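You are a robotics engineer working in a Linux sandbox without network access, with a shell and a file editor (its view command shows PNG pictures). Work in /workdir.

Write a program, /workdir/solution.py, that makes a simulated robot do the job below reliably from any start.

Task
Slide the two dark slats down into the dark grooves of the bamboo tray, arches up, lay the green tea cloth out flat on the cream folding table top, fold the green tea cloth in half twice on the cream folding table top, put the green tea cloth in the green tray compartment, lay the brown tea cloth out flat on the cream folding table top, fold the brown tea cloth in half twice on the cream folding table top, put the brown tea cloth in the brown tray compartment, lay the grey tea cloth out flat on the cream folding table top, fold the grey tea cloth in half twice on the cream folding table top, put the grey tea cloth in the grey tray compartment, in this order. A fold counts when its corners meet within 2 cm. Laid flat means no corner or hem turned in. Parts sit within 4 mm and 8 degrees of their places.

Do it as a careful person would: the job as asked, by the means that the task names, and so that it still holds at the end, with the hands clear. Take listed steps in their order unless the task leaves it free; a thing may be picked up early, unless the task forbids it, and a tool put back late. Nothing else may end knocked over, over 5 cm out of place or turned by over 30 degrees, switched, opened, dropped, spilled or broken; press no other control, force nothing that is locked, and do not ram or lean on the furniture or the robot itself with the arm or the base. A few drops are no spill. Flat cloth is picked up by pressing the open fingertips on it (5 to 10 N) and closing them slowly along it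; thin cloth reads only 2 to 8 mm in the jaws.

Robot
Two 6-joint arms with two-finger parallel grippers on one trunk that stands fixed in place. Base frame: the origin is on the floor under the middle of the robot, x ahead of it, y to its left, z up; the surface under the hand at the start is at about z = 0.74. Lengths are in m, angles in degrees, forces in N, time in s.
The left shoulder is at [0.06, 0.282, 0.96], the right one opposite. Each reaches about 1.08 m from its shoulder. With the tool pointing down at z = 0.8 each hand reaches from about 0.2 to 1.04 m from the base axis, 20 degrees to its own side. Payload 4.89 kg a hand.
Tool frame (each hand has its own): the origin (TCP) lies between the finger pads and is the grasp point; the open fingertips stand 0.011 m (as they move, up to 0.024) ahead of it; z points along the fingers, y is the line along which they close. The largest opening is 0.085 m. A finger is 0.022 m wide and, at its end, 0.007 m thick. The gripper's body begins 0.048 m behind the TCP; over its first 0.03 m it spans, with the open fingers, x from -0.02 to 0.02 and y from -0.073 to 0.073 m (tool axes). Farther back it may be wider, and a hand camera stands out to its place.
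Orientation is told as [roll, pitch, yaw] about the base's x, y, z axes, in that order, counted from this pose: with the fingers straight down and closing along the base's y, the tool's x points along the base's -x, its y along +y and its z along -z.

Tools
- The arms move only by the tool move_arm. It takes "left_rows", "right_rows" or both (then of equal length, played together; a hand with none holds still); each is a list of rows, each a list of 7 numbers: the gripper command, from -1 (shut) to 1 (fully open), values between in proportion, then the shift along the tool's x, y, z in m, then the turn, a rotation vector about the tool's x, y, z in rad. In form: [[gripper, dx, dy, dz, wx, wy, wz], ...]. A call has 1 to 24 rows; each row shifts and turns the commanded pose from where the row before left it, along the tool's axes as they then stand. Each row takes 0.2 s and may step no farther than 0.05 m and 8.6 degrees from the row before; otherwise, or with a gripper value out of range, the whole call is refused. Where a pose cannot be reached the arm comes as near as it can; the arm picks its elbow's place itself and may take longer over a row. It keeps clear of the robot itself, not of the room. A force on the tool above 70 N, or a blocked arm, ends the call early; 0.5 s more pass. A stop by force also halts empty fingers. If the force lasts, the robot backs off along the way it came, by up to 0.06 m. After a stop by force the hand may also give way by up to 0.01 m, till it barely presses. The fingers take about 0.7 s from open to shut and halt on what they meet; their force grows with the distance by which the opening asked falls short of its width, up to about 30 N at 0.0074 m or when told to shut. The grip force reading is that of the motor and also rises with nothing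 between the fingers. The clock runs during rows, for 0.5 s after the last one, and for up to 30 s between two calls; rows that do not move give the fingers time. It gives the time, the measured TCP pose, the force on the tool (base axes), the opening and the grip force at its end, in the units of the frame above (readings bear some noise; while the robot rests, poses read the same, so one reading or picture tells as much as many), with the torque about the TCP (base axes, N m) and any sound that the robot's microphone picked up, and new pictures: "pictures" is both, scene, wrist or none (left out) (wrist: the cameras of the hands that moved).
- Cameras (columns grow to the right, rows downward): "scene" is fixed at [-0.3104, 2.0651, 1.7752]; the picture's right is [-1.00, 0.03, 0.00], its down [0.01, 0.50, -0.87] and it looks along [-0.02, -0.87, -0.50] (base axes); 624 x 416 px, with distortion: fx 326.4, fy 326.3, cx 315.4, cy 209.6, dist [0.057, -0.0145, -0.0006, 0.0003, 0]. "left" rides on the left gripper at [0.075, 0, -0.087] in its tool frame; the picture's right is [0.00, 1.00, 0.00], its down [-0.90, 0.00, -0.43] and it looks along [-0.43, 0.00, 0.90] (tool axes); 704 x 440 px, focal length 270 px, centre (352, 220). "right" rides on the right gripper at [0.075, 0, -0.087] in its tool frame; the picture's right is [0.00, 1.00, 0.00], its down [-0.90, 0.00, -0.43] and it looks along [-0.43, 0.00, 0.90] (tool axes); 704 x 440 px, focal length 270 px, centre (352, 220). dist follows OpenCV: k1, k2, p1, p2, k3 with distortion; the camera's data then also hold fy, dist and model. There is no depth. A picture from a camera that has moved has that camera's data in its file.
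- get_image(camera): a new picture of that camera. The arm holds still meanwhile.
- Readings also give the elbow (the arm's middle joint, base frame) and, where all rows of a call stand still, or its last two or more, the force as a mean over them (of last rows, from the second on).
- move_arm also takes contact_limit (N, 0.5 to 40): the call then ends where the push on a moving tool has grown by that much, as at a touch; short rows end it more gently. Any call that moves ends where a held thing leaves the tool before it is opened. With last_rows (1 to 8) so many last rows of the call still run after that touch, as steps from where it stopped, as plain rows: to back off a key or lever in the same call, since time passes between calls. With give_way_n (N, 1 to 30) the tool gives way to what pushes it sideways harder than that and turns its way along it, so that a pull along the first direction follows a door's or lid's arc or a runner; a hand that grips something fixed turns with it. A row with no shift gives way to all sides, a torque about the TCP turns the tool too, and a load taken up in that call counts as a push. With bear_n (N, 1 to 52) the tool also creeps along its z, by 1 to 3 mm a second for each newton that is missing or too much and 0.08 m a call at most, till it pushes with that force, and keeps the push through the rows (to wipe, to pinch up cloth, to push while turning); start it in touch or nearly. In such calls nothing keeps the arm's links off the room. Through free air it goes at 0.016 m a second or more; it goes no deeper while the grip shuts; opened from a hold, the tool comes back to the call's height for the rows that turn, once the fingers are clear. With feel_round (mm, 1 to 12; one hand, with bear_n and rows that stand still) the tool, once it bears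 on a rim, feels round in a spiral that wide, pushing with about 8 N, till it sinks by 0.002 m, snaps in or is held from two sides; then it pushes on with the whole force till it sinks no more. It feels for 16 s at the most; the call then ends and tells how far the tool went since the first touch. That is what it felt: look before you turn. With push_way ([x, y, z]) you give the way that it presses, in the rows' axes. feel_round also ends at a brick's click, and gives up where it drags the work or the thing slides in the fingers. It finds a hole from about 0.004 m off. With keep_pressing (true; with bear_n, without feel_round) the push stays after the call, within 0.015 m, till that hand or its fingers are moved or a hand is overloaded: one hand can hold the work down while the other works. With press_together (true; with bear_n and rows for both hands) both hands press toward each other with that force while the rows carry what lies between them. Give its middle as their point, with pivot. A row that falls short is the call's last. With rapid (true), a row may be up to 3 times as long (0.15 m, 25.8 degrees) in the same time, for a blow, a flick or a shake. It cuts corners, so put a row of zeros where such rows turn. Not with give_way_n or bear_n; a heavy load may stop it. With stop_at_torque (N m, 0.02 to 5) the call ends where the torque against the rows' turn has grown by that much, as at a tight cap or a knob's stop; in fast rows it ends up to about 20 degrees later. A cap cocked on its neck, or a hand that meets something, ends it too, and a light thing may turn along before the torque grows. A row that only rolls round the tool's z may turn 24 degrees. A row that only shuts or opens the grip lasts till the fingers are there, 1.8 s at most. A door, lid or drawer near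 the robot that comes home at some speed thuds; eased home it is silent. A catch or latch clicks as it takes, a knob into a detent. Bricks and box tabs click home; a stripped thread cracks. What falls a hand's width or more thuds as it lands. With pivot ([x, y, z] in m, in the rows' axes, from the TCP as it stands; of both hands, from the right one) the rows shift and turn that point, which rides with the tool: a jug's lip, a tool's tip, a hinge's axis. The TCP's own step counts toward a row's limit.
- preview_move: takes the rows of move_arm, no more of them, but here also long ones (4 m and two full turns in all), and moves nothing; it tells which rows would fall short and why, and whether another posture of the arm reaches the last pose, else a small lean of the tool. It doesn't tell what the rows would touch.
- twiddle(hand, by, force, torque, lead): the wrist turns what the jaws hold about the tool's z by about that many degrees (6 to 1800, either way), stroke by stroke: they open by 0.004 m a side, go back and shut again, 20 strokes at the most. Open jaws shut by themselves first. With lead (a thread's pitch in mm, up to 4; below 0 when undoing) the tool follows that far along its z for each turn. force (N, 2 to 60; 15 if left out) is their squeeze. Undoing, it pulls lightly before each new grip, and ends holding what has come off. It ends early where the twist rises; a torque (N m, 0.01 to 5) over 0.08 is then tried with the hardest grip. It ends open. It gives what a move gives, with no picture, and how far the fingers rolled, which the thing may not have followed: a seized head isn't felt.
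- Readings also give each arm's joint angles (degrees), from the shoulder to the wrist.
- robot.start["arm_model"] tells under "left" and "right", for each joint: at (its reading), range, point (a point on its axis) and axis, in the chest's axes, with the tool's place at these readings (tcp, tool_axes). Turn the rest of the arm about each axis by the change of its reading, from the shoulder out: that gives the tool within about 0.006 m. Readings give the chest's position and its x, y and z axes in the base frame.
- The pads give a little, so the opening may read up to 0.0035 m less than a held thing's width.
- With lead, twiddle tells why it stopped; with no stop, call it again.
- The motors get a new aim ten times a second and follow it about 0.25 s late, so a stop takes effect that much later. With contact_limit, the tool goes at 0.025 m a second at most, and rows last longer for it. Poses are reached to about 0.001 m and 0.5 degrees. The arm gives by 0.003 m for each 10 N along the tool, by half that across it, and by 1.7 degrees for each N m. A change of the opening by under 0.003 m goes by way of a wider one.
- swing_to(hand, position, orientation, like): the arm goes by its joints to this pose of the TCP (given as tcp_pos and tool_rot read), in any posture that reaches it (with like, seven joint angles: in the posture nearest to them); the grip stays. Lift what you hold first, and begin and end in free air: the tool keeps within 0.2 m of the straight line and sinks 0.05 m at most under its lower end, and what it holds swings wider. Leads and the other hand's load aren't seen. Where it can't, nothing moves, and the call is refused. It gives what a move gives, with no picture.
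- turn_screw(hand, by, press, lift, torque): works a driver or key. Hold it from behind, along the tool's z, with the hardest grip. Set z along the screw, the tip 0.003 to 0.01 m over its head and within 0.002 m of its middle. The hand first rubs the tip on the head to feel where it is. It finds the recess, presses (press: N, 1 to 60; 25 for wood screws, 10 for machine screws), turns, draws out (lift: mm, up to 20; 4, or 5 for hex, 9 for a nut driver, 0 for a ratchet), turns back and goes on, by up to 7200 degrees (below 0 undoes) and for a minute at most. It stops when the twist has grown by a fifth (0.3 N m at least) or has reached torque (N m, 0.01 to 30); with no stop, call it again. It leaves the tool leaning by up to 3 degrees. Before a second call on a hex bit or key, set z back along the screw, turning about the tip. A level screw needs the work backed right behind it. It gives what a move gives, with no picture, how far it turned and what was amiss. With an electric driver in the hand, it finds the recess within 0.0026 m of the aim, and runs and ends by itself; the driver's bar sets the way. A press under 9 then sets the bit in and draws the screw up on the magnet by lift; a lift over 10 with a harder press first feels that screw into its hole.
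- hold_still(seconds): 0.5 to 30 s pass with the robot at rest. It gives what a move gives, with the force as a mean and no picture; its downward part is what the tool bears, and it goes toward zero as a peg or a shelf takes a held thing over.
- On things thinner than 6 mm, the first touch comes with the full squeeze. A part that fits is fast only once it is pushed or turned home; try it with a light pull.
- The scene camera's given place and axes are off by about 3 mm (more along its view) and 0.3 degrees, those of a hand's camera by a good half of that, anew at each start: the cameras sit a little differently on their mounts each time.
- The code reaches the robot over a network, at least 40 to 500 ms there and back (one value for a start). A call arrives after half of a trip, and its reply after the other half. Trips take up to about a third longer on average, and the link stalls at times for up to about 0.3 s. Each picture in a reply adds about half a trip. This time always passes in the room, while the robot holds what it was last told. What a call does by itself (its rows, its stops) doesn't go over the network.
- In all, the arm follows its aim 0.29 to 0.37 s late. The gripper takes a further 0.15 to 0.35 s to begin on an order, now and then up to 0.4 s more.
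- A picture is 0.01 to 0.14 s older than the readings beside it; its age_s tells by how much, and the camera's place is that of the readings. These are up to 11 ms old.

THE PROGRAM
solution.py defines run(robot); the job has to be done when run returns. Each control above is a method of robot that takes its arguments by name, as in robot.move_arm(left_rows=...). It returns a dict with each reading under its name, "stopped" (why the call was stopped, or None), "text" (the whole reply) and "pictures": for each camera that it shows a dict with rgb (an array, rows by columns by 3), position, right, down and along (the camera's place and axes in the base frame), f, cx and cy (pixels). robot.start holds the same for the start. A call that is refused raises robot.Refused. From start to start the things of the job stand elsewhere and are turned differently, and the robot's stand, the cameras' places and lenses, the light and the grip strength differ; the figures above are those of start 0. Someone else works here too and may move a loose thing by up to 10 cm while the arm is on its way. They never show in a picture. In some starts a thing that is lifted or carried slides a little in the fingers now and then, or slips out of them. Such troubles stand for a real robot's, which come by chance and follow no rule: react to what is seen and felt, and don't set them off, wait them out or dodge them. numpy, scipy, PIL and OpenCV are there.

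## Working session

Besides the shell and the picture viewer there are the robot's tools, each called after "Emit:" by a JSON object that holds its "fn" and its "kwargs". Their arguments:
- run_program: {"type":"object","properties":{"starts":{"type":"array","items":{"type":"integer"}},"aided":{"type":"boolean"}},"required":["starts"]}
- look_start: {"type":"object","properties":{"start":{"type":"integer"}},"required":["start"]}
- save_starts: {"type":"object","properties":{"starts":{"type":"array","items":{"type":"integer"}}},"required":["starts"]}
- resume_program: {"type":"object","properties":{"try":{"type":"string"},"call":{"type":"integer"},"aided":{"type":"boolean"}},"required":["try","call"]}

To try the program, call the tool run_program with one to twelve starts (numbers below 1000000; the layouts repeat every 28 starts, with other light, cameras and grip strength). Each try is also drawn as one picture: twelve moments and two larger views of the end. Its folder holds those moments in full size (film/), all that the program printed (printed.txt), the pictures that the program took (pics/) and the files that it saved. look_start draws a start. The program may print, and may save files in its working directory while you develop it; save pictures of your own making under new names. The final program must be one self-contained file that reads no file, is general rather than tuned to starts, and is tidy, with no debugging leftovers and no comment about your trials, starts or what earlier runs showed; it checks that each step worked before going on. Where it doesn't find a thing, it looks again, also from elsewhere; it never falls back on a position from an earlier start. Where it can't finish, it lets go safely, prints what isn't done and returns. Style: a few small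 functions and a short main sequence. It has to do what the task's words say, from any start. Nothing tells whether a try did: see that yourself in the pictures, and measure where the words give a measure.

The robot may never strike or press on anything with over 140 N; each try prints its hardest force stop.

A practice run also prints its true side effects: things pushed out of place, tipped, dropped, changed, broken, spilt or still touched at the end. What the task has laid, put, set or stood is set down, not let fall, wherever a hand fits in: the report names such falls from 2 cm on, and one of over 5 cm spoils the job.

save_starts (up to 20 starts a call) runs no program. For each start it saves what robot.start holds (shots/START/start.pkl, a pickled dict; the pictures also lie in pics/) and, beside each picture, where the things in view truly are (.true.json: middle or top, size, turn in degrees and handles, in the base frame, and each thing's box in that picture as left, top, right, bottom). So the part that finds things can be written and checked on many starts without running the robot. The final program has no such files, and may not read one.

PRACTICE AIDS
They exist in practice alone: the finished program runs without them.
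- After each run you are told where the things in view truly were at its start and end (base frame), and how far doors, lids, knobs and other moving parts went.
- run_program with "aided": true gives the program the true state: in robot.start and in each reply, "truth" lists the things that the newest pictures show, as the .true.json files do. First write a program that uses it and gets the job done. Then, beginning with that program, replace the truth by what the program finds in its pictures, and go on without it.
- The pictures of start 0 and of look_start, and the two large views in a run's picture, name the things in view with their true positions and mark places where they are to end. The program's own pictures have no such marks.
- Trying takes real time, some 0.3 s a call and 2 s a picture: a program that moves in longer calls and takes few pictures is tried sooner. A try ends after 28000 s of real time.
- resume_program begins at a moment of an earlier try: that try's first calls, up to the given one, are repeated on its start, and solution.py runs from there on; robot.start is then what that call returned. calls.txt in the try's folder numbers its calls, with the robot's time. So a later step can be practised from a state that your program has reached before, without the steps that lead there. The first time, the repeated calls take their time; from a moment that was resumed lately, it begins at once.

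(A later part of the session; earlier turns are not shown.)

```bash
cd /workdir; cat dev/p1b_survey.py dev/p1c_slats.py dev/p2_scene.py
```

```text
# ---------------------------------------------------------------- the tray and the table

COLOURS = ('green', 'brown', 'grey')
TRAY = (0.182, 0.502)
FLOOR = 0.007                       # of the tray, over the table
PAD = (0.145, 0.135)                # the coloured patch in a compartment
PITCH = 0.165                       # from one compartment to the next
TABLE = (1.2, 0.69)
OVERHEAD = 0.26                     # slats and grooves are seen from the same height, so that the camera's errors cancel
AWAY = pose((0.6, 0.36), 0.3, -60)  # where the left hand waits while the right one surveys


def patches(plan, mask, least, speck=1):
    """The cells of each patch of the mask that has at least that area."""
    labels, count = ndimage.label(opened(mask, speck))
    return [labels == k for k in 1 + np.flatnonzero(np.bincount(labels.ravel())[1:] * plan.cell ** 2 > least)]


def find_pads(plan):
    """The boxes of the coloured patches that are seen whole within the tray's bamboo, by colour."""
    pads = {}
    for hole in patches(plan, plan.seen & ~plan.tint('bamboo'), 0.85 * np.prod(PAD), 5):
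        hue = np.median(plan.hue[hole], 0)
        points = plan.xy[blob(hole & (np.linalg.norm(plan.hue - hue, axis=2) < 0.14), 2, 2)]
        box = box_round(points, 0) if len(points) else None
        if box and np.allclose(sorted(box.size), sorted(PAD), atol=0.008):
            pads[min(COLOURS, key=lambda colour: np.linalg.norm(hue - TINTS[colour]))] = Box(points.mean(0), box.angle, PAD)
    return pads


def tray_angle(a, b):
    """The bearing across the tray, given two points along it, such that its second axis points to the robot."""
    return bearing((a - b) * np.sign(np.linalg.norm(b) - np.linalg.norm(a))) - 90


def find_tray(arms, scene):
    """Finds the tray, first roughly by its bamboo and then from above, and the order of its compartments."""
    pic = arms.picture('right')
    plan = Plan(pic, hidden(pic, arms, 'right'), arms.aim['right'], 0.5, FLOOR, 0.002)
    for elsewhere in product((0.55, 0.72), (-0.25, -0.05, -0.45)):
        bamboo = cluster(plan.tint('bamboo'), 8)
        xy, angle = np.array(elsewhere), 0
        if bamboo.sum() * plan.cell ** 2 > 0.006:
            box = box_round(plan.xy[bamboo], 0)
            xy, angle = box.centre, tray_angle(box.centre, box.centre + 0.01 * box.axes[np.argmax(box.size)])
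        plan = look(arms, 'right', xy, 0.42, angle, 0.45, FLOOR, 0.0015, {'left': AWAY})
        pads = {colour: pad.centre for colour, pad in find_pads(plan).items()}
        if len(pads) == 3:
            ends = max(combinations(pads.values(), 2), key=lambda pair: dist(*pair))
            scene.tray = Box(np.mean(ends, 0), tray_angle(*ends), TRAY)
            scene.places = {colour: PITCH * round(scene.tray.local(xy)[1] / PITCH) for colour, xy in pads.items()}
            return
    raise Trouble('the tray is not to be seen')


def sight_tray(arms, scene, along):
    """Looks straight down on the tray at that place along it, and corrects its box by the nearest empty compartments."""
    is_found = False
    for height in (OVERHEAD, 0.42, OVERHEAD, 0.5, OVERHEAD):
        tray = scene.tray
        if is_found and height > OVERHEAD:
            continue
        plan = look(arms, 'right', tray.place(0, along), height, tray.angle, 0.75 * height, FLOOR)
        pads = sorted(((scene.places[colour], pad) for colour, pad in find_pads(plan).items()),
                      key=lambda pair: abs(pair[0] - along))[:2]
        if pads:
            middles = [pad.centre for _, pad in pads]
            angle = tray_angle(*middles) if len(pads) > 1 else tray.angle + wrap(pads[0][1].angle - tray.angle, 90)
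            scene.tray = Box(np.mean([pad.centre - place * heading(angle + 90) for place, pad in pads], 0), angle, TRAY)
            is_found = True
            log(plan.name, 'tray', len(pads), scene.tray.centre * 1000, scene.tray.angle)  #dbg
        if is_found and height == OVERHEAD and dist(scene.tray.place(0, along), tray.place(0, along)) < 0.008:
            return plan
    raise Trouble("the tray's compartments are not to be seen")


def find_table(arms, scene):
    """Finds the table's front edge, to the left of the tray."""
    tray = scene.tray
    for along in (0.4, 0.5, 0.3):
        plan = look(arms, 'left', tray.place(along, 0.2), 0.46, tray.angle - 180, 0.5, 0., 0.002)
        top = blob(plan.seen & (plan.dark < 0.7), 4, 3)
        lines = tray.place(*np.meshgrid(along + np.linspace(-0.15, 0.25, 40), np.arange(0.65, 0.1, -0.002), indexing='ij'))
        edge = lines[np.arange(40), np.argmax(plan.at(top * 1., lines) > 0.5, 1)]
        dx, dy, *point = cv2.fitLine(np.float32(edge * 1000), cv2.DIST_L1, 0, 0.01, 0.001).ravel()
        line = Box(np.array(point) / 1000, tray.angle + wrap(bearing((dx, dy)) - tray.angle, 180), (2, 0.008))
        if np.sum(line.holds(edge) & (plan.at(plan.seen * 1., edge + 0.015 * tray.axes[1]) > 0.5)) > 20:
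            end = line.local(tray.centre)[0] - TRAY[0] / 2 - 0.02
            scene.table = Box(line.place(end + TABLE[0] / 2, -TABLE[1] / 2 - 0.003), line.angle, TABLE)
            return
    raise Trouble("the table's edge is not to be seen")


# ---------------------------------------------------------------- the slats

SLAT = (0.168, 0.042)               # its length and its height
SLAT_GRIP = 0.027                   # the height at which a standing slat is gripped
SLAT_GAP = 0.018
SEATED = 0.0365                     # the hand is lower than this once the slat in it is down in its grooves


def reddish(plan):
    return plan.seen & (cv2.GaussianBlur(plan.hue @ np.float32([1, 0.5]), (0, 0), 0.6) > 0.09)


def slat_cells(plan, tray):
    """The cells that show a slat: what is red outside the basket, or on the tray's brown patch less red than that."""
    mm, patch, floor = round(0.001 / plan.cell), Box(tray.centre, tray.angle, PAD), plan.lowered(FLOOR)
    outer, inner = patch.holds(floor, 0.004), patch.holds(floor, -0.005) & plan.seen
    red = opened(reddish(plan) & ~outer & ~hull(cluster(plan.tint('blue'), 50 * mm, 2 * mm)), mm)
    redness = cv2.GaussianBlur(plan.hue.sum(2), (0, 0), mm)
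    wood = blob(inner & (redness < np.median(redness[inner]) - 0.05), 2 * mm, mm) if inner.any() else inner
    return red | outer & hull(wood | red & patch.holds(floor, 0.007))


def find_slats(plan, tray, beyond):
    """Boxes round the slats that are this far along the tray or more; a lying one's second axis points to its arch."""
    boxes = []
    for cells in patches(plan, slat_cells(plan, tray) & (tray.local(plan.xy)[..., 1] > beyond), 0.0005):
        points = plan.xy[cells]
        frame = Box((0, 0), tray.angle + wrap(bearing(np.linalg.eigh(np.cov(points.T))[1][:, 1]) - tray.angle, 180), (0, 0))
        low, high = np.percentile(frame.local(points), (0.2, 99.8), 0)
        box = Box(frame.place(*(low + high) / 2), frame.angle, high - low)
        if abs(box.size[0] - SLAT[0]) < 0.025 and box.size[1] < 0.09 and plan.seen[grown(cells, 3)].all():
            foot = box.local(points[np.abs(box.local(points)[:, 0]) > 0.06])[:, 1].mean()
            boxes.append(Box(box.centre, wrap(box.angle + 180), box.size) if box.size[1] > 0.025 and foot > 0 else box)
    return boxes


def sight_slat(arms, scene, beyond, passed):
    """Finds the loose slat nearest to the tray's middle, bar so many passed over, and looks at it from straight above."""
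    tray = scene.tray
    for place in ((0, 0.2), (0, 0.31), (0, 0), (0.15, 0.31), (0.2, 0), (0, 0.4)):
        plan = look(arms, 'right', tray.place(*place), 0.38, tray.angle, 0.42, 0.022)
        slats = sorted(find_slats(plan, tray, beyond), key=lambda box: dist(box.centre, tray.centre))
        slats = slats[passed % len(slats):][:1] if slats else []
        for _ in range(4):
            if not slats:
                break
            xy, yaw = slats[0].centre, tray.angle + wrap(slats[0].angle - tray.angle, 180)
            plan = look(arms, 'right', xy, OVERHEAD, yaw, 0.16, 0.025, 0.0005)
            slats = sorted(find_slats(plan, tray, beyond), key=lambda box: dist(box.centre, xy))
            log(plan.name, 'slat', [(tray.local(slat.centre) * 1000, round(slat.angle), slat.size * 1000) for slat in slats[:1]])  #dbg
            if slats and dist(slats[0].centre, xy) < 0.005:
                return slats[0]
    raise Trouble('no slat is to be seen')


def has_slat(arms):
    return 0.003 < arms.width('right') < 0.008


def take_slat(arms, slat):
    """Grips the standing slat by its arch and draws it up; False if it isn't there any more."""
    grip = pose(slat.centre, SLAT_GRIP, slat.angle)
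    arms.travel({'right': grip}, {'right': SLAT_GAP})
    arms.settle('right', raised(grip, 0.036))
    if arms.move({'right': [grip]}, step=0.005, contact_limit=5):
        arms.grip(['right'], 0)
        if has_slat(arms):
            arms.move({'right': [raised(grip, 0.02)]}, step=0.01)
            arms.move({'right': [raised(grip, 0.055)]}, step=0.025)
    return has_slat(arms)


def camera_skew(arms):
    """How far to the side of the fingers the camera shows the slat that they hold."""
    here, pic = arms.where('right'), arms.picture('right')
    keep('held', pic=pic)  #dbg
    hand = Box(here, here[3], (0, 0))
    covered = np.zeros(pic['rgb'].shape[:2], np.uint8)
    covered[235:] = 1
    plan = Plan(pic, covered, hand.place(-0.065, 0), 0.05, here[2] - TABLE_Z + 0.008, 0.0002)
    local = hand.local(plan.xy)
    points = local[blob(reddish(plan) & (np.abs(local[..., 1]) < 0.009) & (local[..., 0] < -0.04), 3, 3)]
    log('skew', len(points), points[:, 1].mean() * 1000 if len(points) else None)  #dbg
    return points[:, 1].mean() if len(points) > 1000 else 0.


def set_slat(arms, tray, along):
    """Feels the held slat into its grooves, giving way at the end that catches, and pushes it home; True once it is."""
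    height = lambda: arms.where('right')[2] - TABLE_Z
    arms.move({'right': [pose(tray.place(0, along), height(), tray.angle)]}, step=0.035)
    shift = 0.
    for _ in range(5):
        above = pose(tray.place(shift, along), 0.065, tray.angle)
        arms.settle('right', above)
        if not has_slat(arms):
            break
        arms.move({'right': [raised(above, -0.021)]}, step=0.002, contact_limit=3)
        before = np.inf
        while 0.046 < height() < before - 0.0025:
            before = height()
            spiral = [0.002 * np.sin(np.pi * k / 16) * heading(55 * k) for k in range(1, 17)]
            arms.play({'right': [shifted(arms.aim['right'], step) for step in spiral]}, bear_n=3.5)
            log('wiggled', before, height(), arms.force('right'), tray.axes @ arms.reply['right_ft_torque'][:2])  #dbg
        if height() < 0.046:
            arms.play({'right': [arms.aim['right']] * 13}, bear_n=7)
            log('pushed', height(), arms.force('right'), tray.axes @ arms.reply['right_ft_torque'][:2])  #dbg
        if height() < SEATED:
            return has_slat(arms)
        shift += 0.002 * np.sign(tray.axes[1] @ arms.reply['right_ft_torque'][:2])
    return False


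def stand_slat(arms, tray, hand, aside=0.):
    """Stands the held slat level on the tray's floor, slantwise in the nearest compartment, for a new grip."""
    above = pose(tray.place(0, PITCH) - aside * heading(tray.angle - 45), 0.085, tray.angle - 45)
    arms.move({hand: [raised(arms.aim[hand], max(0, above[2] - arms.aim[hand][2])), above]}, step=0.03)
    arms.move({hand: [raised(above, -0.075)]}, step=0.004, contact_limit=3)
    for force in (12, 1):
        arms.play({hand: [arms.aim[hand]] * 8}, bear_n=force)
    arms.grip([hand], SLAT_GAP)
    arms.move({hand: [raised(arms.aim[hand], 0.05)]}, step=0.02)


def raise_slat(arms, tray, slat):
    """Picks a lying slat up by its edges and turns its arch up, for the left hand to stand it; False if it isn't gripped."""
    above = pose(slat.centre, 0.045, slat.angle)
    offered = pose(tray.place(0.06, PITCH), 0.26, tray.angle - 90, 90 * tray.axes[0])
    taken = pose(tray.place(0.056, PITCH + 0.05), 0.257, tray.angle - 90)
    back = pose(tray.place(0.02, -0.15), 0.22, offered[3])
    arms.travel({'right': above}, {'right': SLAT[1] + 0.01})
    arms.move({'right': [above]})
    arms.move({'right': [raised(above, -0.055)]}, step=0.004, contact_limit=3)
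    arms.move({'right': [raised(arms.aim['right'], 0.002)]})
    arms.grip(['right'], SLAT[1] - 0.008)
    if arms.width('right') < SLAT[1] - 0.004:
        return False
    if arms.move({'right': [raised(above, 0.03), pose(offered, 0.26, offered[3]), offered]}) and arms.settle('right', offered):
        arms.travel({'left': raised(taken, 0.06)}, {'left': 0.025})
        arms.settle('left', taken)
        arms.grip(['left'], 0)
        arms.grip(['right'], SLAT[1] + 0.014)
        arms.move({'left': [shifted(taken, step @ tray.axes) for step in np.array([(0.04, 0), (0.04, 0.12)])]})
        if arms.move({'right': [back]}):
            stand_slat(arms, tray, 'left', 0.05)
        arms.travel({'left': AWAY})
    return True


def make_room(arms, tray):
    """Draws the tray back a little with the fingertips, away from a slat that has fallen against its end."""
    start = pose(tray.place(0, 0.03), FLOOR + 0.004, tray.angle)
    arms.travel({'right': start}, {'right': 0.})
    arms.move({'right': [raised(start, 0.02), start]}, step=0.03)
    arms.play({'right': [shifted(start, -way * tray.axes[1]) for way in np.linspace(-0.01, 0.025, 15).clip(0)]}, bear_n=12)


def nudge_slat(arms, tray, slat):
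    """Draws a lying slat away from what it lies against, with the fingertips on its face."""
    way = unit(tray.place(0, PITCH * np.clip(round(tray.local(slat.centre)[1] / PITCH), -1, 1)) - slat.centre)
    way = slat.axes[1] * np.sign(way @ slat.axes[1])
    above = pose(slat.centre + (slat.size[1] - SLAT[1] + 0.004) / 2 * way, 0.055, slat.angle)
    arms.travel({'right': above}, {'right': 0.})
    arms.move({'right': [above]})
    arms.move({'right': [raised(above, -0.055)]}, step=0.004, contact_limit=2)
    arms.play({'right': [shifted(arms.aim['right'], step * way) for step in np.linspace(-0.004, 0.012, 9).clip(0)]}, bear_n=3)


def seat_slats(arms, scene):
    """Slides a slat down into each pair of grooves, the farther one first."""
    skew, has_room = None, False
    for along, beyond in ((-PITCH / 2, -1), (PITCH / 2, -0.06)):
        is_down, passed = False, 0
        for _ in range(12):
            plan, tray = sight_tray(arms, scene, along), scene.tray
            if is_down and plan.at(reddish(plan) * 1., tray.place(np.linspace(-0.07, 0.07, 20), along)).mean() > 0.8:
                log('SEATED', arms.reply['time_s'])  #dbg
                break
            slat, is_down = sight_slat(arms, scene, beyond, passed), False
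            if not has_room and -0.005 < tray.local(slat.centre)[1] - TRAY[1] / 2 < slat.size[1] / 2 + 0.011:
                make_room(arms, tray)
                has_room = True
            elif slat.size[1] > 0.025:
                if slat.size[1] > 0.052 or not raise_slat(arms, tray, slat):
                    nudge_slat(arms, tray, slat)
                    passed += 1
            elif take_slat(arms, slat):
                skew = camera_skew(arms) if skew is None else skew
                is_down = set_slat(arms, tray, along - skew)
                if has_slat(arms) and not is_down:
                    stand_slat(arms, tray, 'right')
            arms.grip(['right'], max(SLAT_GAP, arms.width('right') + 0.01))
        else:
            raise Trouble('a slat does not go into its grooves')


# ---------------------------------------------------------------- the basket

BASKET = (0.155, 0.52)
RIM = 0.035                         # its height


def plan_work(scene):
    """Picks the place to fold at, where both hands reach, and the basket's two places: on it and aside."""
    table, tray = scene.table, scene.tray
    wall, front = table.local(tray.centre)[0] + tray.size[0] / 2, table.size[1] / 2
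    scene.spot = Box(table.place(wall + 0.06 + SIDE / 2, front - 0.07 - SIDE / 2), table.angle, (SIDE, SIDE))
    scene.near, scene.aside = (Box(table.place(wall + gap + BASKET[0] / 2, front - 0.02 - BASKET[1] / 2), table.angle, BASKET)
                               for gap in (0.055, 0.44))
    scene.shelf = Box(table.place(wall - 0.1, 0), table.angle, (0.2, table.size[1]))
    scene.park = {'left': pose(scene.spot.place(0.2, 0.17), 0.22, table.angle - 180),
                  'right': pose(scene.spot.place(-0.3, -0.08), 0.13, table.angle)}


def find_basket(arms, scene, xy):
    """Looks at the basket from above, and again from over its middle if it lies elsewhere."""
    for _ in range(4):
        plan = look(arms, 'left', xy, 0.46, scene.table.angle - 180, 0.36, RIM, 0.0015,
                    {'right': scene.park['right']} if arms.gap['right'] else None)
        blue = cluster(plan.tint('blue') & scene.table.holds(plan.xy, 0.03), 40)
        if blue.any():
            basket = box_round(plan.xy[blue], scene.table.angle)
            log(plan.name, 'basket', scene.table.local(basket.centre), basket.angle, basket.size)  #dbg
            if np.allclose(basket.size, BASKET, atol=0.02) and dist(basket.centre, xy) < 0.06:
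                scene.basket = basket
                return plan
            xy = basket.centre
    raise Trouble('the basket is not to be seen')


def slide_basket(arms, scene, goal, side, along):
    """Takes the basket by its left (1) or right (-1) wall and slides it over the table to that box."""
    there = lambda: dist(scene.basket.centre, goal.centre) < 0.02 and abs(scene.basket.angle - goal.angle) < 4
    if arms.gap['right']:
        arms.travel({'right': scene.park['right']})
    for _ in range(4):
        if not there():
            grips = [pose(box.place(side * (BASKET[0] / 2 - 0.002), along), RIM - 0.016, box.angle - 90)
                     for box in (scene.basket, goal)]
            arms.travel({'left': grips[0]}, {'left': 0.02})
            if arms.move({'left': [raised(grips[0], 0.03), grips[0]]}, step=0.03):
                arms.grip(['left'], 0)
                if holding(arms, ['left']):
                    arms.move({'left': grips[1:]}, step=0.025, turn=2)
                    scene.basket = goal
                arms.grip(['left'], 0.02)
        plan = find_basket(arms, scene, scene.basket.centre)
        if there():
            return plan
    raise Trouble('the basket cannot be slid')


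def corner_pose(scene, tip):
    """The right hand's pose for pinching up that corner inside the basket, or None."""
    basket = scene.basket
    inward = np.sign(basket.axes @ heading(tip.inward))
    place = basket.local(tip.xy) + inward * (0.014, 0.024)
    if abs(place[1]) < BASKET[1] / 2 - 0.045:
        xy = basket.place(np.clip(place[0], -0.052, 0.052), place[1])
        return next((p for p in (raised(tilted(xy, basket.angle, tilt), 0.004) for tilt in range(0, 20, 3))
                     if reaches('right', p)), None)


def take_from_basket(arms, scene):
    """Pinches up the cloth by its plainest corner; gives the bearing from that corner into the cloth, or None."""
    whole = slide_basket(arms, scene, scene.near, -1, 0.13)
    cells = heap_cells(scene, whole)
    if not cells.any():
        return None
    xy = whole.xy[cells].mean(0)
    close = look(arms, 'right', xy, 0.3, scene.basket.angle, 0.2, 0.005, others={'left': scene.park['left']})
    cloths = [Cloth(plan, heap_cells(scene, plan)) for plan in (close, Plan(whole.pic, whole.covered, xy, 0.2, 0.005))]
    tips = [tip for cloth in cloths if cloth.outline is not None for tip in cloth.sharp_points()]
    for tip in sorted(tips, key=lambda tip: 0.1 * scene.misses * RANDOM.normal() - tip.score):
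        goal = corner_pose(scene, tip)
        if goal is not None:
            draw(close.name, cloths[0], [goal], tips); log(close.name, 'fetch', scene.colour, tip.score, scene.basket.local(tip.xy))  #dbg
            return tip.inward if pinch(arms, {'right': goal}, gap=0.03) else None


def heap_cells(scene, plan):
    cells = blob(plan.tint(scene.colour) & scene.basket.holds(plan.xy, -0.004), round(0.008 / plan.cell), 2)
    return cells & (cells.sum() * plan.cell ** 2 > 0.003)


def take_stray(arms, scene):
    """Looks over the tray and the table for the cloth and pinches it up where no wall is near; False if it isn't seen."""
    tray = scene.tray
    for place in ((0.05, scene.places[scene.colour]), (0.25, 0.1), (0.2, -0.15)):
        plan = look(arms, 'right', tray.place(*place), 0.4, tray.angle, 0.35, FLOOR, others={'left': scene.park['left']})
        local, patch = tray.local(plan.xy), Box(tray.place(0, scene.places[scene.colour]), tray.angle, PAD)
        cells = plan.dyed(scene.colour) & plan.tint(scene.colour) & scene.table.holds(plan.xy, -0.004)
        cells &= ~patch.holds(plan.xy, 0.004) | grown(stripes(plan) & patch.holds(plan.xy, -0.006), 25)
        depth = ndimage.distance_transform_edt(blob(cells, 5, 4))
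        free = ~tray.holds(plan.xy, 0.028) | (np.abs(local[..., 0]) < 0.055) & (np.abs(wrap(local[..., 1], PITCH)) < 0.05)
        free &= ~scene.basket.holds(plan.xy, 0.028) & (np.linalg.norm(plan.xy - SHOULDER['right'][:2], axis=2) < 0.95)
        if (depth * free).max() > 12:
            xy = plan.xy.reshape(-1, 2)[np.argmax(depth * free)]
            goal = in_reach('right', pose(xy, 0.004 + FLOOR * tray.holds(xy), bearing(xy - SHOULDER['right'][:2])))
            log(plan.name, 'stray', tray.local(xy))  #dbg
            pinch(arms, {'right': goal})
            return True
    return False


def fetch(arms, scene):
    """Lifts the cloth out of the basket, or from where it has got to, and draws it out on the cleared table."""
    for scene.misses in range(6):
        is_new, scene.is_new = scene.is_new, False
        if is_new or heap_cells(scene, find_basket(arms, scene, scene.basket.centre)).any():
            inward = take_from_basket(arms, scene)
        else:
            slide_basket(arms, scene, scene.aside, -1, 0.13)
            inward = None
            if not take_stray(arms, scene):
                return []
        if holding(arms, ['right']) and not arms.gap['right']:
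            path = hang(arms, scene, 'right', inward)
            if holding(arms, ['right']):
                slide_basket(arms, scene, scene.aside, -1, 0.13)
                return drag(arms, 'right', path)
    raise Trouble(f'the {scene.colour} cloth cannot be picked up')
```

```bash
cd /workdir; cat dev/p3_clothsee.py dev/p4_cloth.py
```

```text
# ---------------------------------------------------------------- seeing cloth

SIDE = 0.245                        # of a tea cloth
STRIPE = 0.0175                     # from a hem to the stripe along it


class Tip:
    """A point of a cloth's outline; score tells how much it looks like a corner of the cloth itself."""

    def __init__(self, index, xy, inward, angle):
        self.index, self.xy, self.inward, self.angle = index, xy, inward, angle
        self.score, self.held = 0., False


class Cloth:
    """What one picture shows of a cloth, given the cells that have its colour."""

    def __init__(self, plan, cells):
        self.plan, self.mask = plan, ndimage.binary_fill_holes(blob(cells, 7, 2))
        self.area = self.mask.sum() * plan.cell ** 2
        self.outline = plan.outline(self.mask) if self.area > 0.002 else None
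        self.depth = cv2.distanceTransform(self.mask.astype(np.uint8), cv2.DIST_L2, 5) * plan.cell
        if self.outline is not None:
            ridges = cv2.morphologyEx(-plan.dark, cv2.MORPH_TOPHAT, disc(7))
            self.stripes = np.clip(ridges / max(0.1, np.percentile(ridges[self.mask], 95)) * 2 - 0.4, 0, 1)

    def corner_fit(self, xy, inward):
        """How well the picture of a corner, with its stripe, fits near that place and bearing."""
        run = np.arange(0.006, 0.043, 0.004)
        beside = lambda *offsets: np.array([[(a, b) for a in run] for b in offsets])
        edges = [np.concatenate([beside(b), beside(b)[..., ::-1]]) for b in (0.004, -0.004)]
        shifts = np.stack(np.meshgrid(*[np.arange(-0.004, 0.0041, 0.002)] * 2), -1).reshape(-1, 1, 1, 2)
        best = (0, inward)
        for handed, turn, spread in product((1, -1), range(-15, 16, 5), (39, 45, 51)):
            frame = np.array([heading(inward + turn - spread * handed), heading(inward + turn + spread * handed)])
            read = lambda layer, lines: self.plan.at(layer, xy + shifts + lines @ frame)
            inside, outside = (read(self.depth, lines).clip(0, 0.001).mean((1, 2)) * 1000 for lines in edges)
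            stripe = read(self.stripes, beside(STRIPE - 0.002, STRIPE + 0.002)).max(1).mean(1)
            plain = 1 - read(self.stripes, beside(0.006, STRIPE + 0.011, STRIPE + 0.02)).mean((1, 2))
            best = max(best, ((inside ** 3 * (1 - outside) ** 2 * stripe ** 2 * plain ** 3).max(), inward + turn))
        return best

    def point(self, index):
        back, ahead = (self.outline[(index + k) % len(self.outline)] - self.outline[index] for k in (-18, 18))
        angle = (bearing(ahead) - bearing(back)) % 360
        return Tip(index, self.outline[index], bearing(back) + angle / 2, angle)

    def sharp_points(self):
        points = [self.point(k) for k in range(len(self.outline))]
        angles = np.array([point.angle + 1e-6 * point.index for point in points])
        tips = [points[k] for k in np.flatnonzero(angles == ndimage.minimum_filter1d(angles, 31, mode='wrap'))
                if angles[k] < 135]
        for tip in tips:
            tip.score, tip.inward = self.corner_fit(tip.xy, tip.inward)
        return tips

    def corners(self, angle):
        """The box round the cloth, and the points of the outline that lie farthest into its corners, in turn."""
        box = box_round(self.outline, angle)
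        return box, [self.point(np.argmax(self.outline @ heading(box.angle + turn))) for turn in (135, 45, -45, -135)]

    def arc(self, a, b):
        """The shorter stretch of the outline between two of its points."""
        low, high = sorted((a.index, b.index))
        return min(self.outline[low:high + 1], np.vstack([self.outline[high:], self.outline[:low + 1]]), key=len)

    def bow(self, a, b):
        """How far the outline strays from the straight line between two of its points."""
        return np.abs((self.arc(a, b) - a.xy) @ heading(bearing(b.xy - a.xy) + 90)).max()

    def pinch_place(self, xy, across, gap, inset):
        """The place nearest to xy at which both open fingertips, closing along across, stand on cloth."""
        places = xy + np.stack(np.meshgrid(*[np.arange(-0.05, 0.051, 0.0015)] * 2), -1).reshape(-1, 2)
        reach = (gap / 2 + 0.0035) * heading(across)
        depth = np.minimum(*(self.plan.at(self.depth, places + side * reach) for side in (1, -1)))
        return places[np.argmin(np.linalg.norm(places - xy, axis=1) + 20 * np.maximum(0, inset - depth))]


# ---------------------------------------------------------------- handling cloth

PINCH = 0.035                       # the opening with which cloth is pinched up
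INSET = 0.007                       # of the fingertips from its edge
HOLDING = 0.0012                    # the least opening with cloth in the jaws
HANG = 0.36                         # the height at which a cloth held by a corner is off the table
RANDOM = np.random.default_rng(0)


def clear_of(box, height, hand, p, gap):
    middles, radii = balls(hand, p, gap)
    aside = np.linalg.norm(np.maximum(0, np.abs(box.local(middles[:, :2])) - box.size / 2), axis=1)
    above = middles[:, 2] - TABLE_Z
    return np.all((np.hypot(aside, np.maximum(0, above - height)) > radii + 0.002) & (above > radii - 0.004))


def tilted(xy, yaw, tilt):
    """The pose in which both fingertips touch the table at xy, leaning that far along their width."""
    edge = 0.011 * np.sign(tilt) * min(1, abs(tilt) / 10)
    return pose(xy + edge * np.cos(np.radians(tilt)) * heading(yaw), edge * np.sin(np.radians(tilt)), yaw,
                tilt * heading(yaw))


def table_pose(scene, hand, xy, yaw):
    """The most upright pose with that yaw whose two fingertips touch the table at xy, or None."""
    outward = np.sign(heading(yaw) @ (xy - SHOULDER[hand][:2]))
    for tilt in outward * np.arange(0, 40, 3):
        p = tilted(xy, yaw, tilt)
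        if reaches(hand, raised(p, 0.01)):
            return p if all(clear_of(box, 0.04, hand, p, PINCH + 0.006) for box in (scene.basket, scene.shelf)) else None


def table_poses(scene, hand, place, ridge):
    """(cost, pose) for each way round in which the hand can pinch up a ridge of nearly that bearing."""
    found = []
    for yaw in wrap(ridge, 180) + np.array([-180, 0, 180]):
        options = [(np.inf, None)]
        for turn in sorted(range(-60, 61, 10), key=abs):
            p = table_pose(scene, hand, place(yaw + turn), yaw + turn) if abs(turn) / 2 < options[-1][0] else None
            if p is not None and abs(turn) / 2 + np.hypot(*p[4:]) < options[-1][0]:
                options.append((abs(turn) / 2 + np.hypot(*p[4:]), p))
        found += options[1:][-1:]
    return found


def tip_poses(scene, hand, cloth, tip, ridge):
    return table_poses(scene, hand, lambda yaw: cloth.pinch_place(tip.xy, yaw + 90, PINCH, INSET), ridge)


def holding(arms, hands):
    return [hand for hand in hands if arms.width(hand) > HOLDING]


def press(arms, gaps, slides, force):
    """Keeps the fingertips pressed on the table while they open or shut and slide by these steps."""
    paths = {hand: [arms.aim[hand] + np.r_[step, 0, 0.1 * (k % 2), 0, 0] for k, step in enumerate(steps)]
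             for hand, steps in slides.items()}
    arms.play(paths, dict.fromkeys(paths, gaps), bear_n=force)


def approach(arms, goals, gap):
    arms.travel(goals, dict.fromkeys(goals, gap), clear=0.07)
    arms.move({hand: [raised(p, 0.025), raised(p, 0.004)] for hand, p in goals.items()}, step=0.03)


def give(goals, hand):
    """The way in which a closing hand yields towards the other one, so that the cloth between them isn't stretched."""
    line = unit(np.mean([p[:2] for p in goals.values()], 0) - goals[hand][:2])
    return line * abs(line @ heading(goals[hand][3] + 90))


def nip(arms, yields, gap, force):
    """Presses the open fingertips down, closes them slowly and lifts a little; each hand yields by a share of its stroke."""
    gaps = np.r_[[gap] * 4, np.linspace(gap, 0, int(gap / 0.004)), 0, 0]
    press(arms, gaps, {hand: np.outer(gap - np.r_[gap, gap, gaps[:-2]], way) for hand, way in yields.items()}, force)
    arms.move({hand: [raised(arms.aim[hand], 0.025)] for hand in yields}, rest=1)
    log('pinch', {h: round(arms.width(h) * 1000, 1) for h in yields})  #dbg


def pinch(arms, goals, inward=None, gap=PINCH, force=7):
    """Pinches the cloth up at these poses, if need be again and farther inward; gives the hands that then hold it."""
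    approach(arms, goals, gap)
    empty = list(goals)
    for retry in range(3):
        if retry:
            arms.play({hand: [arms.aim[hand]] * 3 for hand in empty}, dict.fromkeys(empty, gap))
            deeper = {hand: 0.004 * retry * heading(inward[hand]) if inward else (0, 0) for hand in empty}
            arms.move({hand: [shifted(goals[hand], deeper[hand], height) for height in (0.02, 0.004)] for hand in empty})
        nip(arms, {hand: 0.3 * give(goals, hand) for hand in empty}, gap, min(10, force + 1.5 * retry))
        empty = [hand for hand in goals if arms.width(hand) <= HOLDING]
        if not empty:
            break
    return holding(arms, goals)


def lay_path(end, way, length, run=0.):
    """The slope along which hanging cloth is lowered, so that it trails behind the hand and is dragged by run."""
    slope = [(length + 0.025 + run, length + 0.02), (length - 0.01 + 0.3 * run, length - 0.02),
             (0.48 * length, 0.52 * length), (0.025, 0.04), (-0.004, 0.018), (0, 0.004)]
    return [shifted(end, -back * way, height) for back, height in slope]


def lay(arms, paths):
    if any(np.linalg.norm(in_reach(hand, path[0])[:3] - arms.aim[hand][:3]) > 0.03 for hand, path in paths.items()):
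        if not arms.move({hand: path[:1] for hand, path in paths.items()}):
            return False
    return arms.move(paths, step=0.03)


def let_go(arms, hands, gap=0.035):
    arms.play({hand: [raised(arms.aim[hand], 0.002)] * 4 for hand in hands}, dict.fromkeys(hands, gap))


def smooth_out(arms, hands):
    """Opens the fingers along the cloth, which spreads what they had pinched up."""
    gaps = np.r_[0, 0, 0, np.linspace(0, PINCH + 0.008, 7)[1:], [PINCH + 0.008] * 2]
    held = {hand: arms.aim[hand] for hand in hands}
    press(arms, gaps, {hand: np.outer(np.r_[0, 0, gaps[:-2]] / -2, give(held, hand)) for hand in hands}, 2.5)


def hang(arms, scene, hand, inward=None):
    """Lifts the cloth till it hangs free from that hand; gives the path for laying it out towards the front."""
    here, way = arms.aim[hand], scene.spot.angle + 75
    end = pose(scene.spot.place(0.04, 0.1), 0.002, here[3] if inward is None else here[3] + way + 180 - inward)
    azimuth = arm_plane(hand, end)[0]
    end[3] = azimuth + wrap(end[3] - azimuth)
    path = lay_path(end, heading(way), HANG - 0.04)
    path[0] = raised(path[0], 0.04)
    arms.move({hand: [pose(here, HANG, here[3], here[4:]), path[0]]})
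    return path


def drag(arms, hand, path):
    """Lays the hanging cloth out along the path; gives a list with the held corner's place and score."""
    laid = lay(arms, {hand: path})
    let_go(arms, [hand])
    return [(path[-1], 1.)] if laid else []


def put_down(arms, scene):
    """Lowers whatever the hands still hold on to the free part of the table."""
    hands = [hand for hand in holding(arms, SHOULDER) if arms.gap[hand] == 0]
    if len(hands) == 1:
        arms.travel({hand: scene.park[hand] for hand in SHOULDER if hand not in hands})
        return drag(arms, hands[0], hang(arms, scene, hands[0]))
    if hands:
        ends = laid_poses(scene, arms.aim, 0)
        swing(arms, {hand: raised(p, 0.15) for hand, p in ends.items()}, 0.02)
        arms.move({hand: [raised(p, 0.012)] for hand, p in ends.items()})
        let_go(arms, hands)
    return []


def laid_poses(scene, held, sense):
    """Where the two hands end if they lay the cloth down towards the table's front (1) or its back (-1)."""
    span, turn = dist(*held.values()), scene.spot.angle - wrap(bearing(held['left'] - held['right']) - 90) - 90
    return {hand: pose(scene.spot.place(along - 0.085, sense * (SIDE / 2 - 0.02)), 0.001, held[hand][3] + turn)
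            for hand, along in (('right', 0), ('left', span))}


def swing(arms, ends, height):
    """Takes the two hands up and over to their poses, keeping the distance between them."""
    held = dict(arms.aim)
    span, angle = dist(*held.values()), bearing(held['left'] - held['right'])
    turn = wrap(bearing(ends['left'] - ends['right']) - angle)
    ways = {hand: [raised(p, height)] for hand, p in held.items()}
    for share in np.linspace(0.25, 1, 4):
        right, left = (ways[hand][0] + share * (ends[hand] - ways[hand][0]) for hand in ('right', 'left'))
        left[:2] = right[:2] + span * heading(angle + share * turn)
        ways['right'].append(right)
        ways['left'].append(left)
    return arms.move(ways)


def over_edge(scene, path):
    """The path with a start from which the cloth's lower hem is drawn over the table's front edge."""
    out = scene.table.size[1] / 2 + 0.035 - scene.table.local(path[-1][:2])[1]
    way = scene.table.axes[1]
    return [shifted(path[-1], back * way, height) for back, height in
            ((out, SIDE), (out, SIDE - 0.11), (0.13, 0.11))] + path[-3:]


def spread(arms, scene, sense):
    """With the cloth in both hands: lifts it, pulls its upper edge taut and lays it down."""
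    way, along = sense * scene.spot.axes[1], scene.spot.axes[0]
    ends = laid_poses(scene, arms.aim, sense)
    log('sense', sense, [round(wrap(p[3] - scene.spot.angle, 180)) for p in ends.values()])  #dbg
    if not swing(arms, {hand: shifted(end, -0.24 * way, SIDE + 0.01) for hand, end in ends.items()}, 0.16):
        return None
    span = dist(*arms.aim.values())
    if (arms.force('right') - arms.force('left'))[:2] @ along < 4:
        arms.move({'left': [shifted(arms.aim['left'], (0.33 - span) * along)], 'right': [arms.aim['right']]},
                  step=0.005, contact_limit=2.5)
    if len(holding(arms, SHOULDER)) < 2:
        return None
    span = dist(arms.where('left'), arms.where('right')) - 0.008
    log('span', span)  #dbg
    ends['left'][:2] = ends['right'][:2] + span * along
    paths = {hand: lay_path(end, way, SIDE - 0.02, 0.06) for hand, end in ends.items()}
    if sense < 0 and span < SIDE - 0.01:
        paths = {hand: over_edge(scene, path) for hand, path in paths.items()}
    if not lay(arms, paths):
        return None
    smooth_out(arms, ends)
    return ends


def look_at_cloth(arms, scene, xy=None, height=0.46):
    xy = scene.spot.place(0.025, -0.03) if xy is None else xy
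    for _ in range(2):
        plan = look(arms, 'left', xy, height, scene.spot.angle - 180, 0.3, others={'right': scene.park['right']})
        free = (scene.table.holds(plan.xy, -0.004) & (scene.basket.local(plan.xy)[..., 0] < -BASKET[0] / 2 - 0.004)
                & (scene.shelf.local(plan.xy)[..., 0] > scene.shelf.size[0] / 2 + 0.004))
        cloth = Cloth(plan, plan.dyed(scene.colour) & free & ~plan.tint('blue'))
        pickle.dump({k: vars(getattr(scene, k)) for k in ('table', 'basket', 'spot', 'shelf')} | {'colour': scene.colour}, open(plan.name + '.scene', 'wb'))  #dbg
        draw(plan.name, cloth); log(plan.name, 'area', cloth.area / SIDE ** 2)  #dbg
        if cloth.outline is None or plan.seen[grown(cloth.mask, 4)].all():
            break
        xy, height = box_round(cloth.outline, 0).centre + 0.02 * scene.spot.axes[0], 0.52
    return cloth


def pair_worth(cloth, a, b):
    """How sure it is that these two points are neighbouring corners of the cloth."""
    span, (low, high) = dist(a.xy, b.xy), sorted((a.score, b.score))
    hem = np.clip(2 - cloth.bow(a, b) / 0.012, 0, 1) * np.clip((span - 0.7 * SIDE) / (0.2 * SIDE), 0, 1)
    return (low + (0.5 + hem) * high) * (0.15 < span < SIDE + 0.02)


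def hem_points(cloth, corner):
    """Points on the two hems that meet in the tip farthest from that corner, a hand's width from the tip if possible."""
    far = cloth.point(np.argmax(np.linalg.norm(cloth.outline - corner.xy, axis=1)))
    found = [far]
    for way in (1, -1):
        points = [cloth.point((far.index + way * k) % len(cloth.outline)) for k in range(5, 200, 5)]
        straight = list(takewhile(lambda point: cloth.bow(far, point) < 0.008 and dist(point.xy, far.xy) < 0.14, points))
        found += straight[-5:-4]
    return sorted(found, key=lambda point: -dist(point.xy, far.xy))


def pair_poses(scene, cloth, a, b):
    """The two tips by hand, the poses for pinching them up and the sense in which the cloth is then laid; or None."""
    tips = dict(zip(('right', 'left'), (a, b) if (b.xy - a.xy) @ heading(scene.spot.angle + 45) > 0 else (b, a)))
    across = heading(bearing(tips['left'].xy - tips['right'].xy) - 90)
    sense = np.sign((cloth.plan.xy[cloth.mask].mean(0) - tips['right'].xy) @ across)
    options = []
    for (cost, right), (more, left) in product(*(tip_poses(scene, hand, cloth, tip, bearing(across)) for hand, tip in tips.items())):
        goals = {'right': right, 'left': left}
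        ends = laid_poses(scene, goals, sense)
        room = min(room_between(goals, PINCH), room_between(ends, 0.) + 0.01)
        if room > 0.005 and all(abs(p[3] - arm_plane(hand, p)[0]) < 165 for hand, p in ends.items()):
            options.append((cost + more - 200 * min(room, 0.04) + 0.03 * (abs(right[3] - 45) + abs(left[3] + 135)), goals))
    return (tips, min(options, key=lambda option: option[0])[1], sense) if options else None


def choose_pair(scene, cloth, tips, is_cone):
    """pair_poses of the two tips most like neighbouring corners, else of a corner just laid and a hem point."""
    is_open = cloth.area > 0.75 * SIDE ** 2
    options = []
    for a, b in combinations(tips, 2):
        worth = pair_worth(cloth, a, b)
        found = worth > 1 and (is_open or not (a.held and b.held)) and pair_poses(scene, cloth, a, b)
        if found:
            forward, again = found[2] > 0, a.held and b.held
            options.append((worth - 0.4 * forward - (0.5 + forward) * again + 0.1 * RANDOM.normal(), found))
    best = max(options, key=lambda option: option[0], default=(0, None))
    log('worth', best[0])  #dbg
    held = [tip for tip in tips if tip.held]
    if is_cone and held and not is_open and not (best[1] and min(tip.score for tip in best[1][0].values()) > 0.5):
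        log('CONE')  #dbg
        return next(filter(None, (pair_poses(scene, cloth, held[0], point) for point in hem_points(cloth, held[0]))), best[1])
    return best[1]


def lift_by_one(arms, scene, cloth, tips):
    """Hangs the cloth up by its plainest corner and lays it out; gives what drag gives, or None if none is in reach."""
    for tip in sorted(tips, key=lambda tip: 0.1 * RANDOM.normal() - tip.score + 0.5 * tip.held + tip.angle / 500):
        for hand in ('right', 'left'):
            options = [option for turn in ((90,) if tip.angle < 68 else (45, -45))
                       for option in tip_poses(scene, hand, cloth, tip, tip.inward + turn)]
            if options:
                goal = min(options, key=lambda option: option[0] + 0.03 * abs(option[1][3] - arms.aim[hand][3]))[1]
                draw(cloth.plan.name, cloth, [goal], tips); log('single', hand, tip.score)  #dbg
                if hand == 'right':
                    arms.travel({'left': scene.park['left']})
                if not pinch(arms, {hand: goal}, {hand: tip.inward}):
                    return []
                return [(place, tip.score) for place, _ in drag(arms, hand, hang(arms, scene, hand, tip.inward))]
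    return None


def lift_by_two(arms, scene, tips, goals, sense):
    """Lifts the cloth by two tips and lays it down again; gives where they then lie, each with its score."""
    log('pair', [(round(float(t.score), 2), round(t.angle)) for t in tips.values()], sense)  #dbg
    ends = len(pinch(arms, goals, {hand: tip.inward for hand, tip in tips.items()})) == 2 and spread(arms, scene, sense)
    return [(ends[hand], tips[hand].score) for hand in ends] if ends else put_down(arms, scene)


def edge_poses(scene, places):
    """Poses at these two places, with the fingers closing across the line between them and the cameras outward."""
    angle = bearing(places['left'] - places['right'])
    goals = {hand: table_pose(scene, hand, xy, angle - 180 * (hand == 'left')) for hand, xy in places.items()}
    return None if any(p is None for p in goals.values()) else goals


def pull_straight(arms, scene, cloth, sense):
    """Draws the cloth along by the corners that lie opposite its laid edge, which unrolls what is turned under."""
    box, corners = cloth.corners(scene.spot.angle)
    pair = (corners[3], corners[2]) if sense > 0 else (corners[0], corners[1])
    goals = edge_poses(scene, {hand: tip.xy + 0.022 * heading(tip.inward) for hand, tip in zip(('right', 'left'), pair)})
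    if goals:
        draw(cloth.plan.name, cloth, list(goals.values())); log('pull')  #dbg
        approach(arms, goals, 0.)
        steps = np.r_[0, 0, 0, np.linspace(0, 1, 7)]
        press(arms, 0., {hand: np.outer(steps, box.place(side * 0.003, -sense * 0.04) - box.centre)
                         for hand, side in (('right', -1), ('left', 1))}, 3)


def bad_corners(cloth, angle, slack=0.):
    """The numbers of the corners that are turned in or crumpled, the worst first."""
    box, corners = cloth.corners(angle)
    middle = cloth.plan.xy[cloth.mask].mean(0)
    bad = [k for k, tip in enumerate(corners) if dist(tip.xy, middle) < (0.625 if tip.angle < 106 + 6 * slack else 0.665) * SIDE
           or cloth.corner_fit(tip.xy, tip.inward)[0] < 0.85 - 0.2 * slack]
    return sorted(bad, key=lambda k: dist(corners[k].xy, middle))


def is_flat(cloth, angle, slack):
    box, corners = cloth.corners(angle)
    sides = [dist(corners[k].xy, corners[k - 1].xy) for k in range(4)]
    log('flat?', np.array(sides), np.array([c.angle for c in corners]).round(), box.size, box.angle)  #dbg
    return (cloth.area > (0.945 - 0.015 * slack) * SIDE ** 2 and min(sides) > SIDE - 0.018 - 0.002 * slack
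            and not bad_corners(cloth, angle, slack))


def flatten(arms, scene, laid):
    """Lifts and lays the cloth by ever better points till it lies flat; gives what is then seen of it, or None if it is lost."""
    tries, close_calls, sense = 0, 0, 0
    for _ in range(40):
        cloth = look_at_cloth(arms, scene)
        if cloth.outline is None or laid is None:
            return None
        share = cloth.area / SIDE ** 2
        if is_flat(cloth, scene.spot.angle, min(1, close_calls / 6)):
            return cloth
        check_time(arms)  #dbg
        close_calls += share > 0.9
        if sense and share > 0.82:
            pull_straight(arms, scene, cloth, sense)
            laid, sense = [(shifted(place, -sense * 0.03 * scene.spot.axes[1]), score) for place, score in laid], 0
            continue
        tips = cloth.sharp_points()
        for place, score in laid:
            tip = min(tips, key=lambda tip: dist(tip.xy, place))
            if dist(tip.xy, place) < 0.06:
                tip.held, tip.score = True, max(tip.score, 0.6 * score)
        tries = 0 if share > 0.75 else tries + 1
        choice = tries <= 3 and choose_pair(scene, cloth, tips, len(laid) == 1)
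        if choice:
            draw(cloth.plan.name, cloth, list(choice[1].values()), tips)  #dbg
            laid = lift_by_two(arms, scene, *choice)
            sense = choice[2] if len(laid) == 2 else 0
        else:
            laid, tries, sense = lift_by_one(arms, scene, cloth, tips), 0, 0
    raise Trouble(f'the {scene.colour} cloth does not come to lie flat')
```

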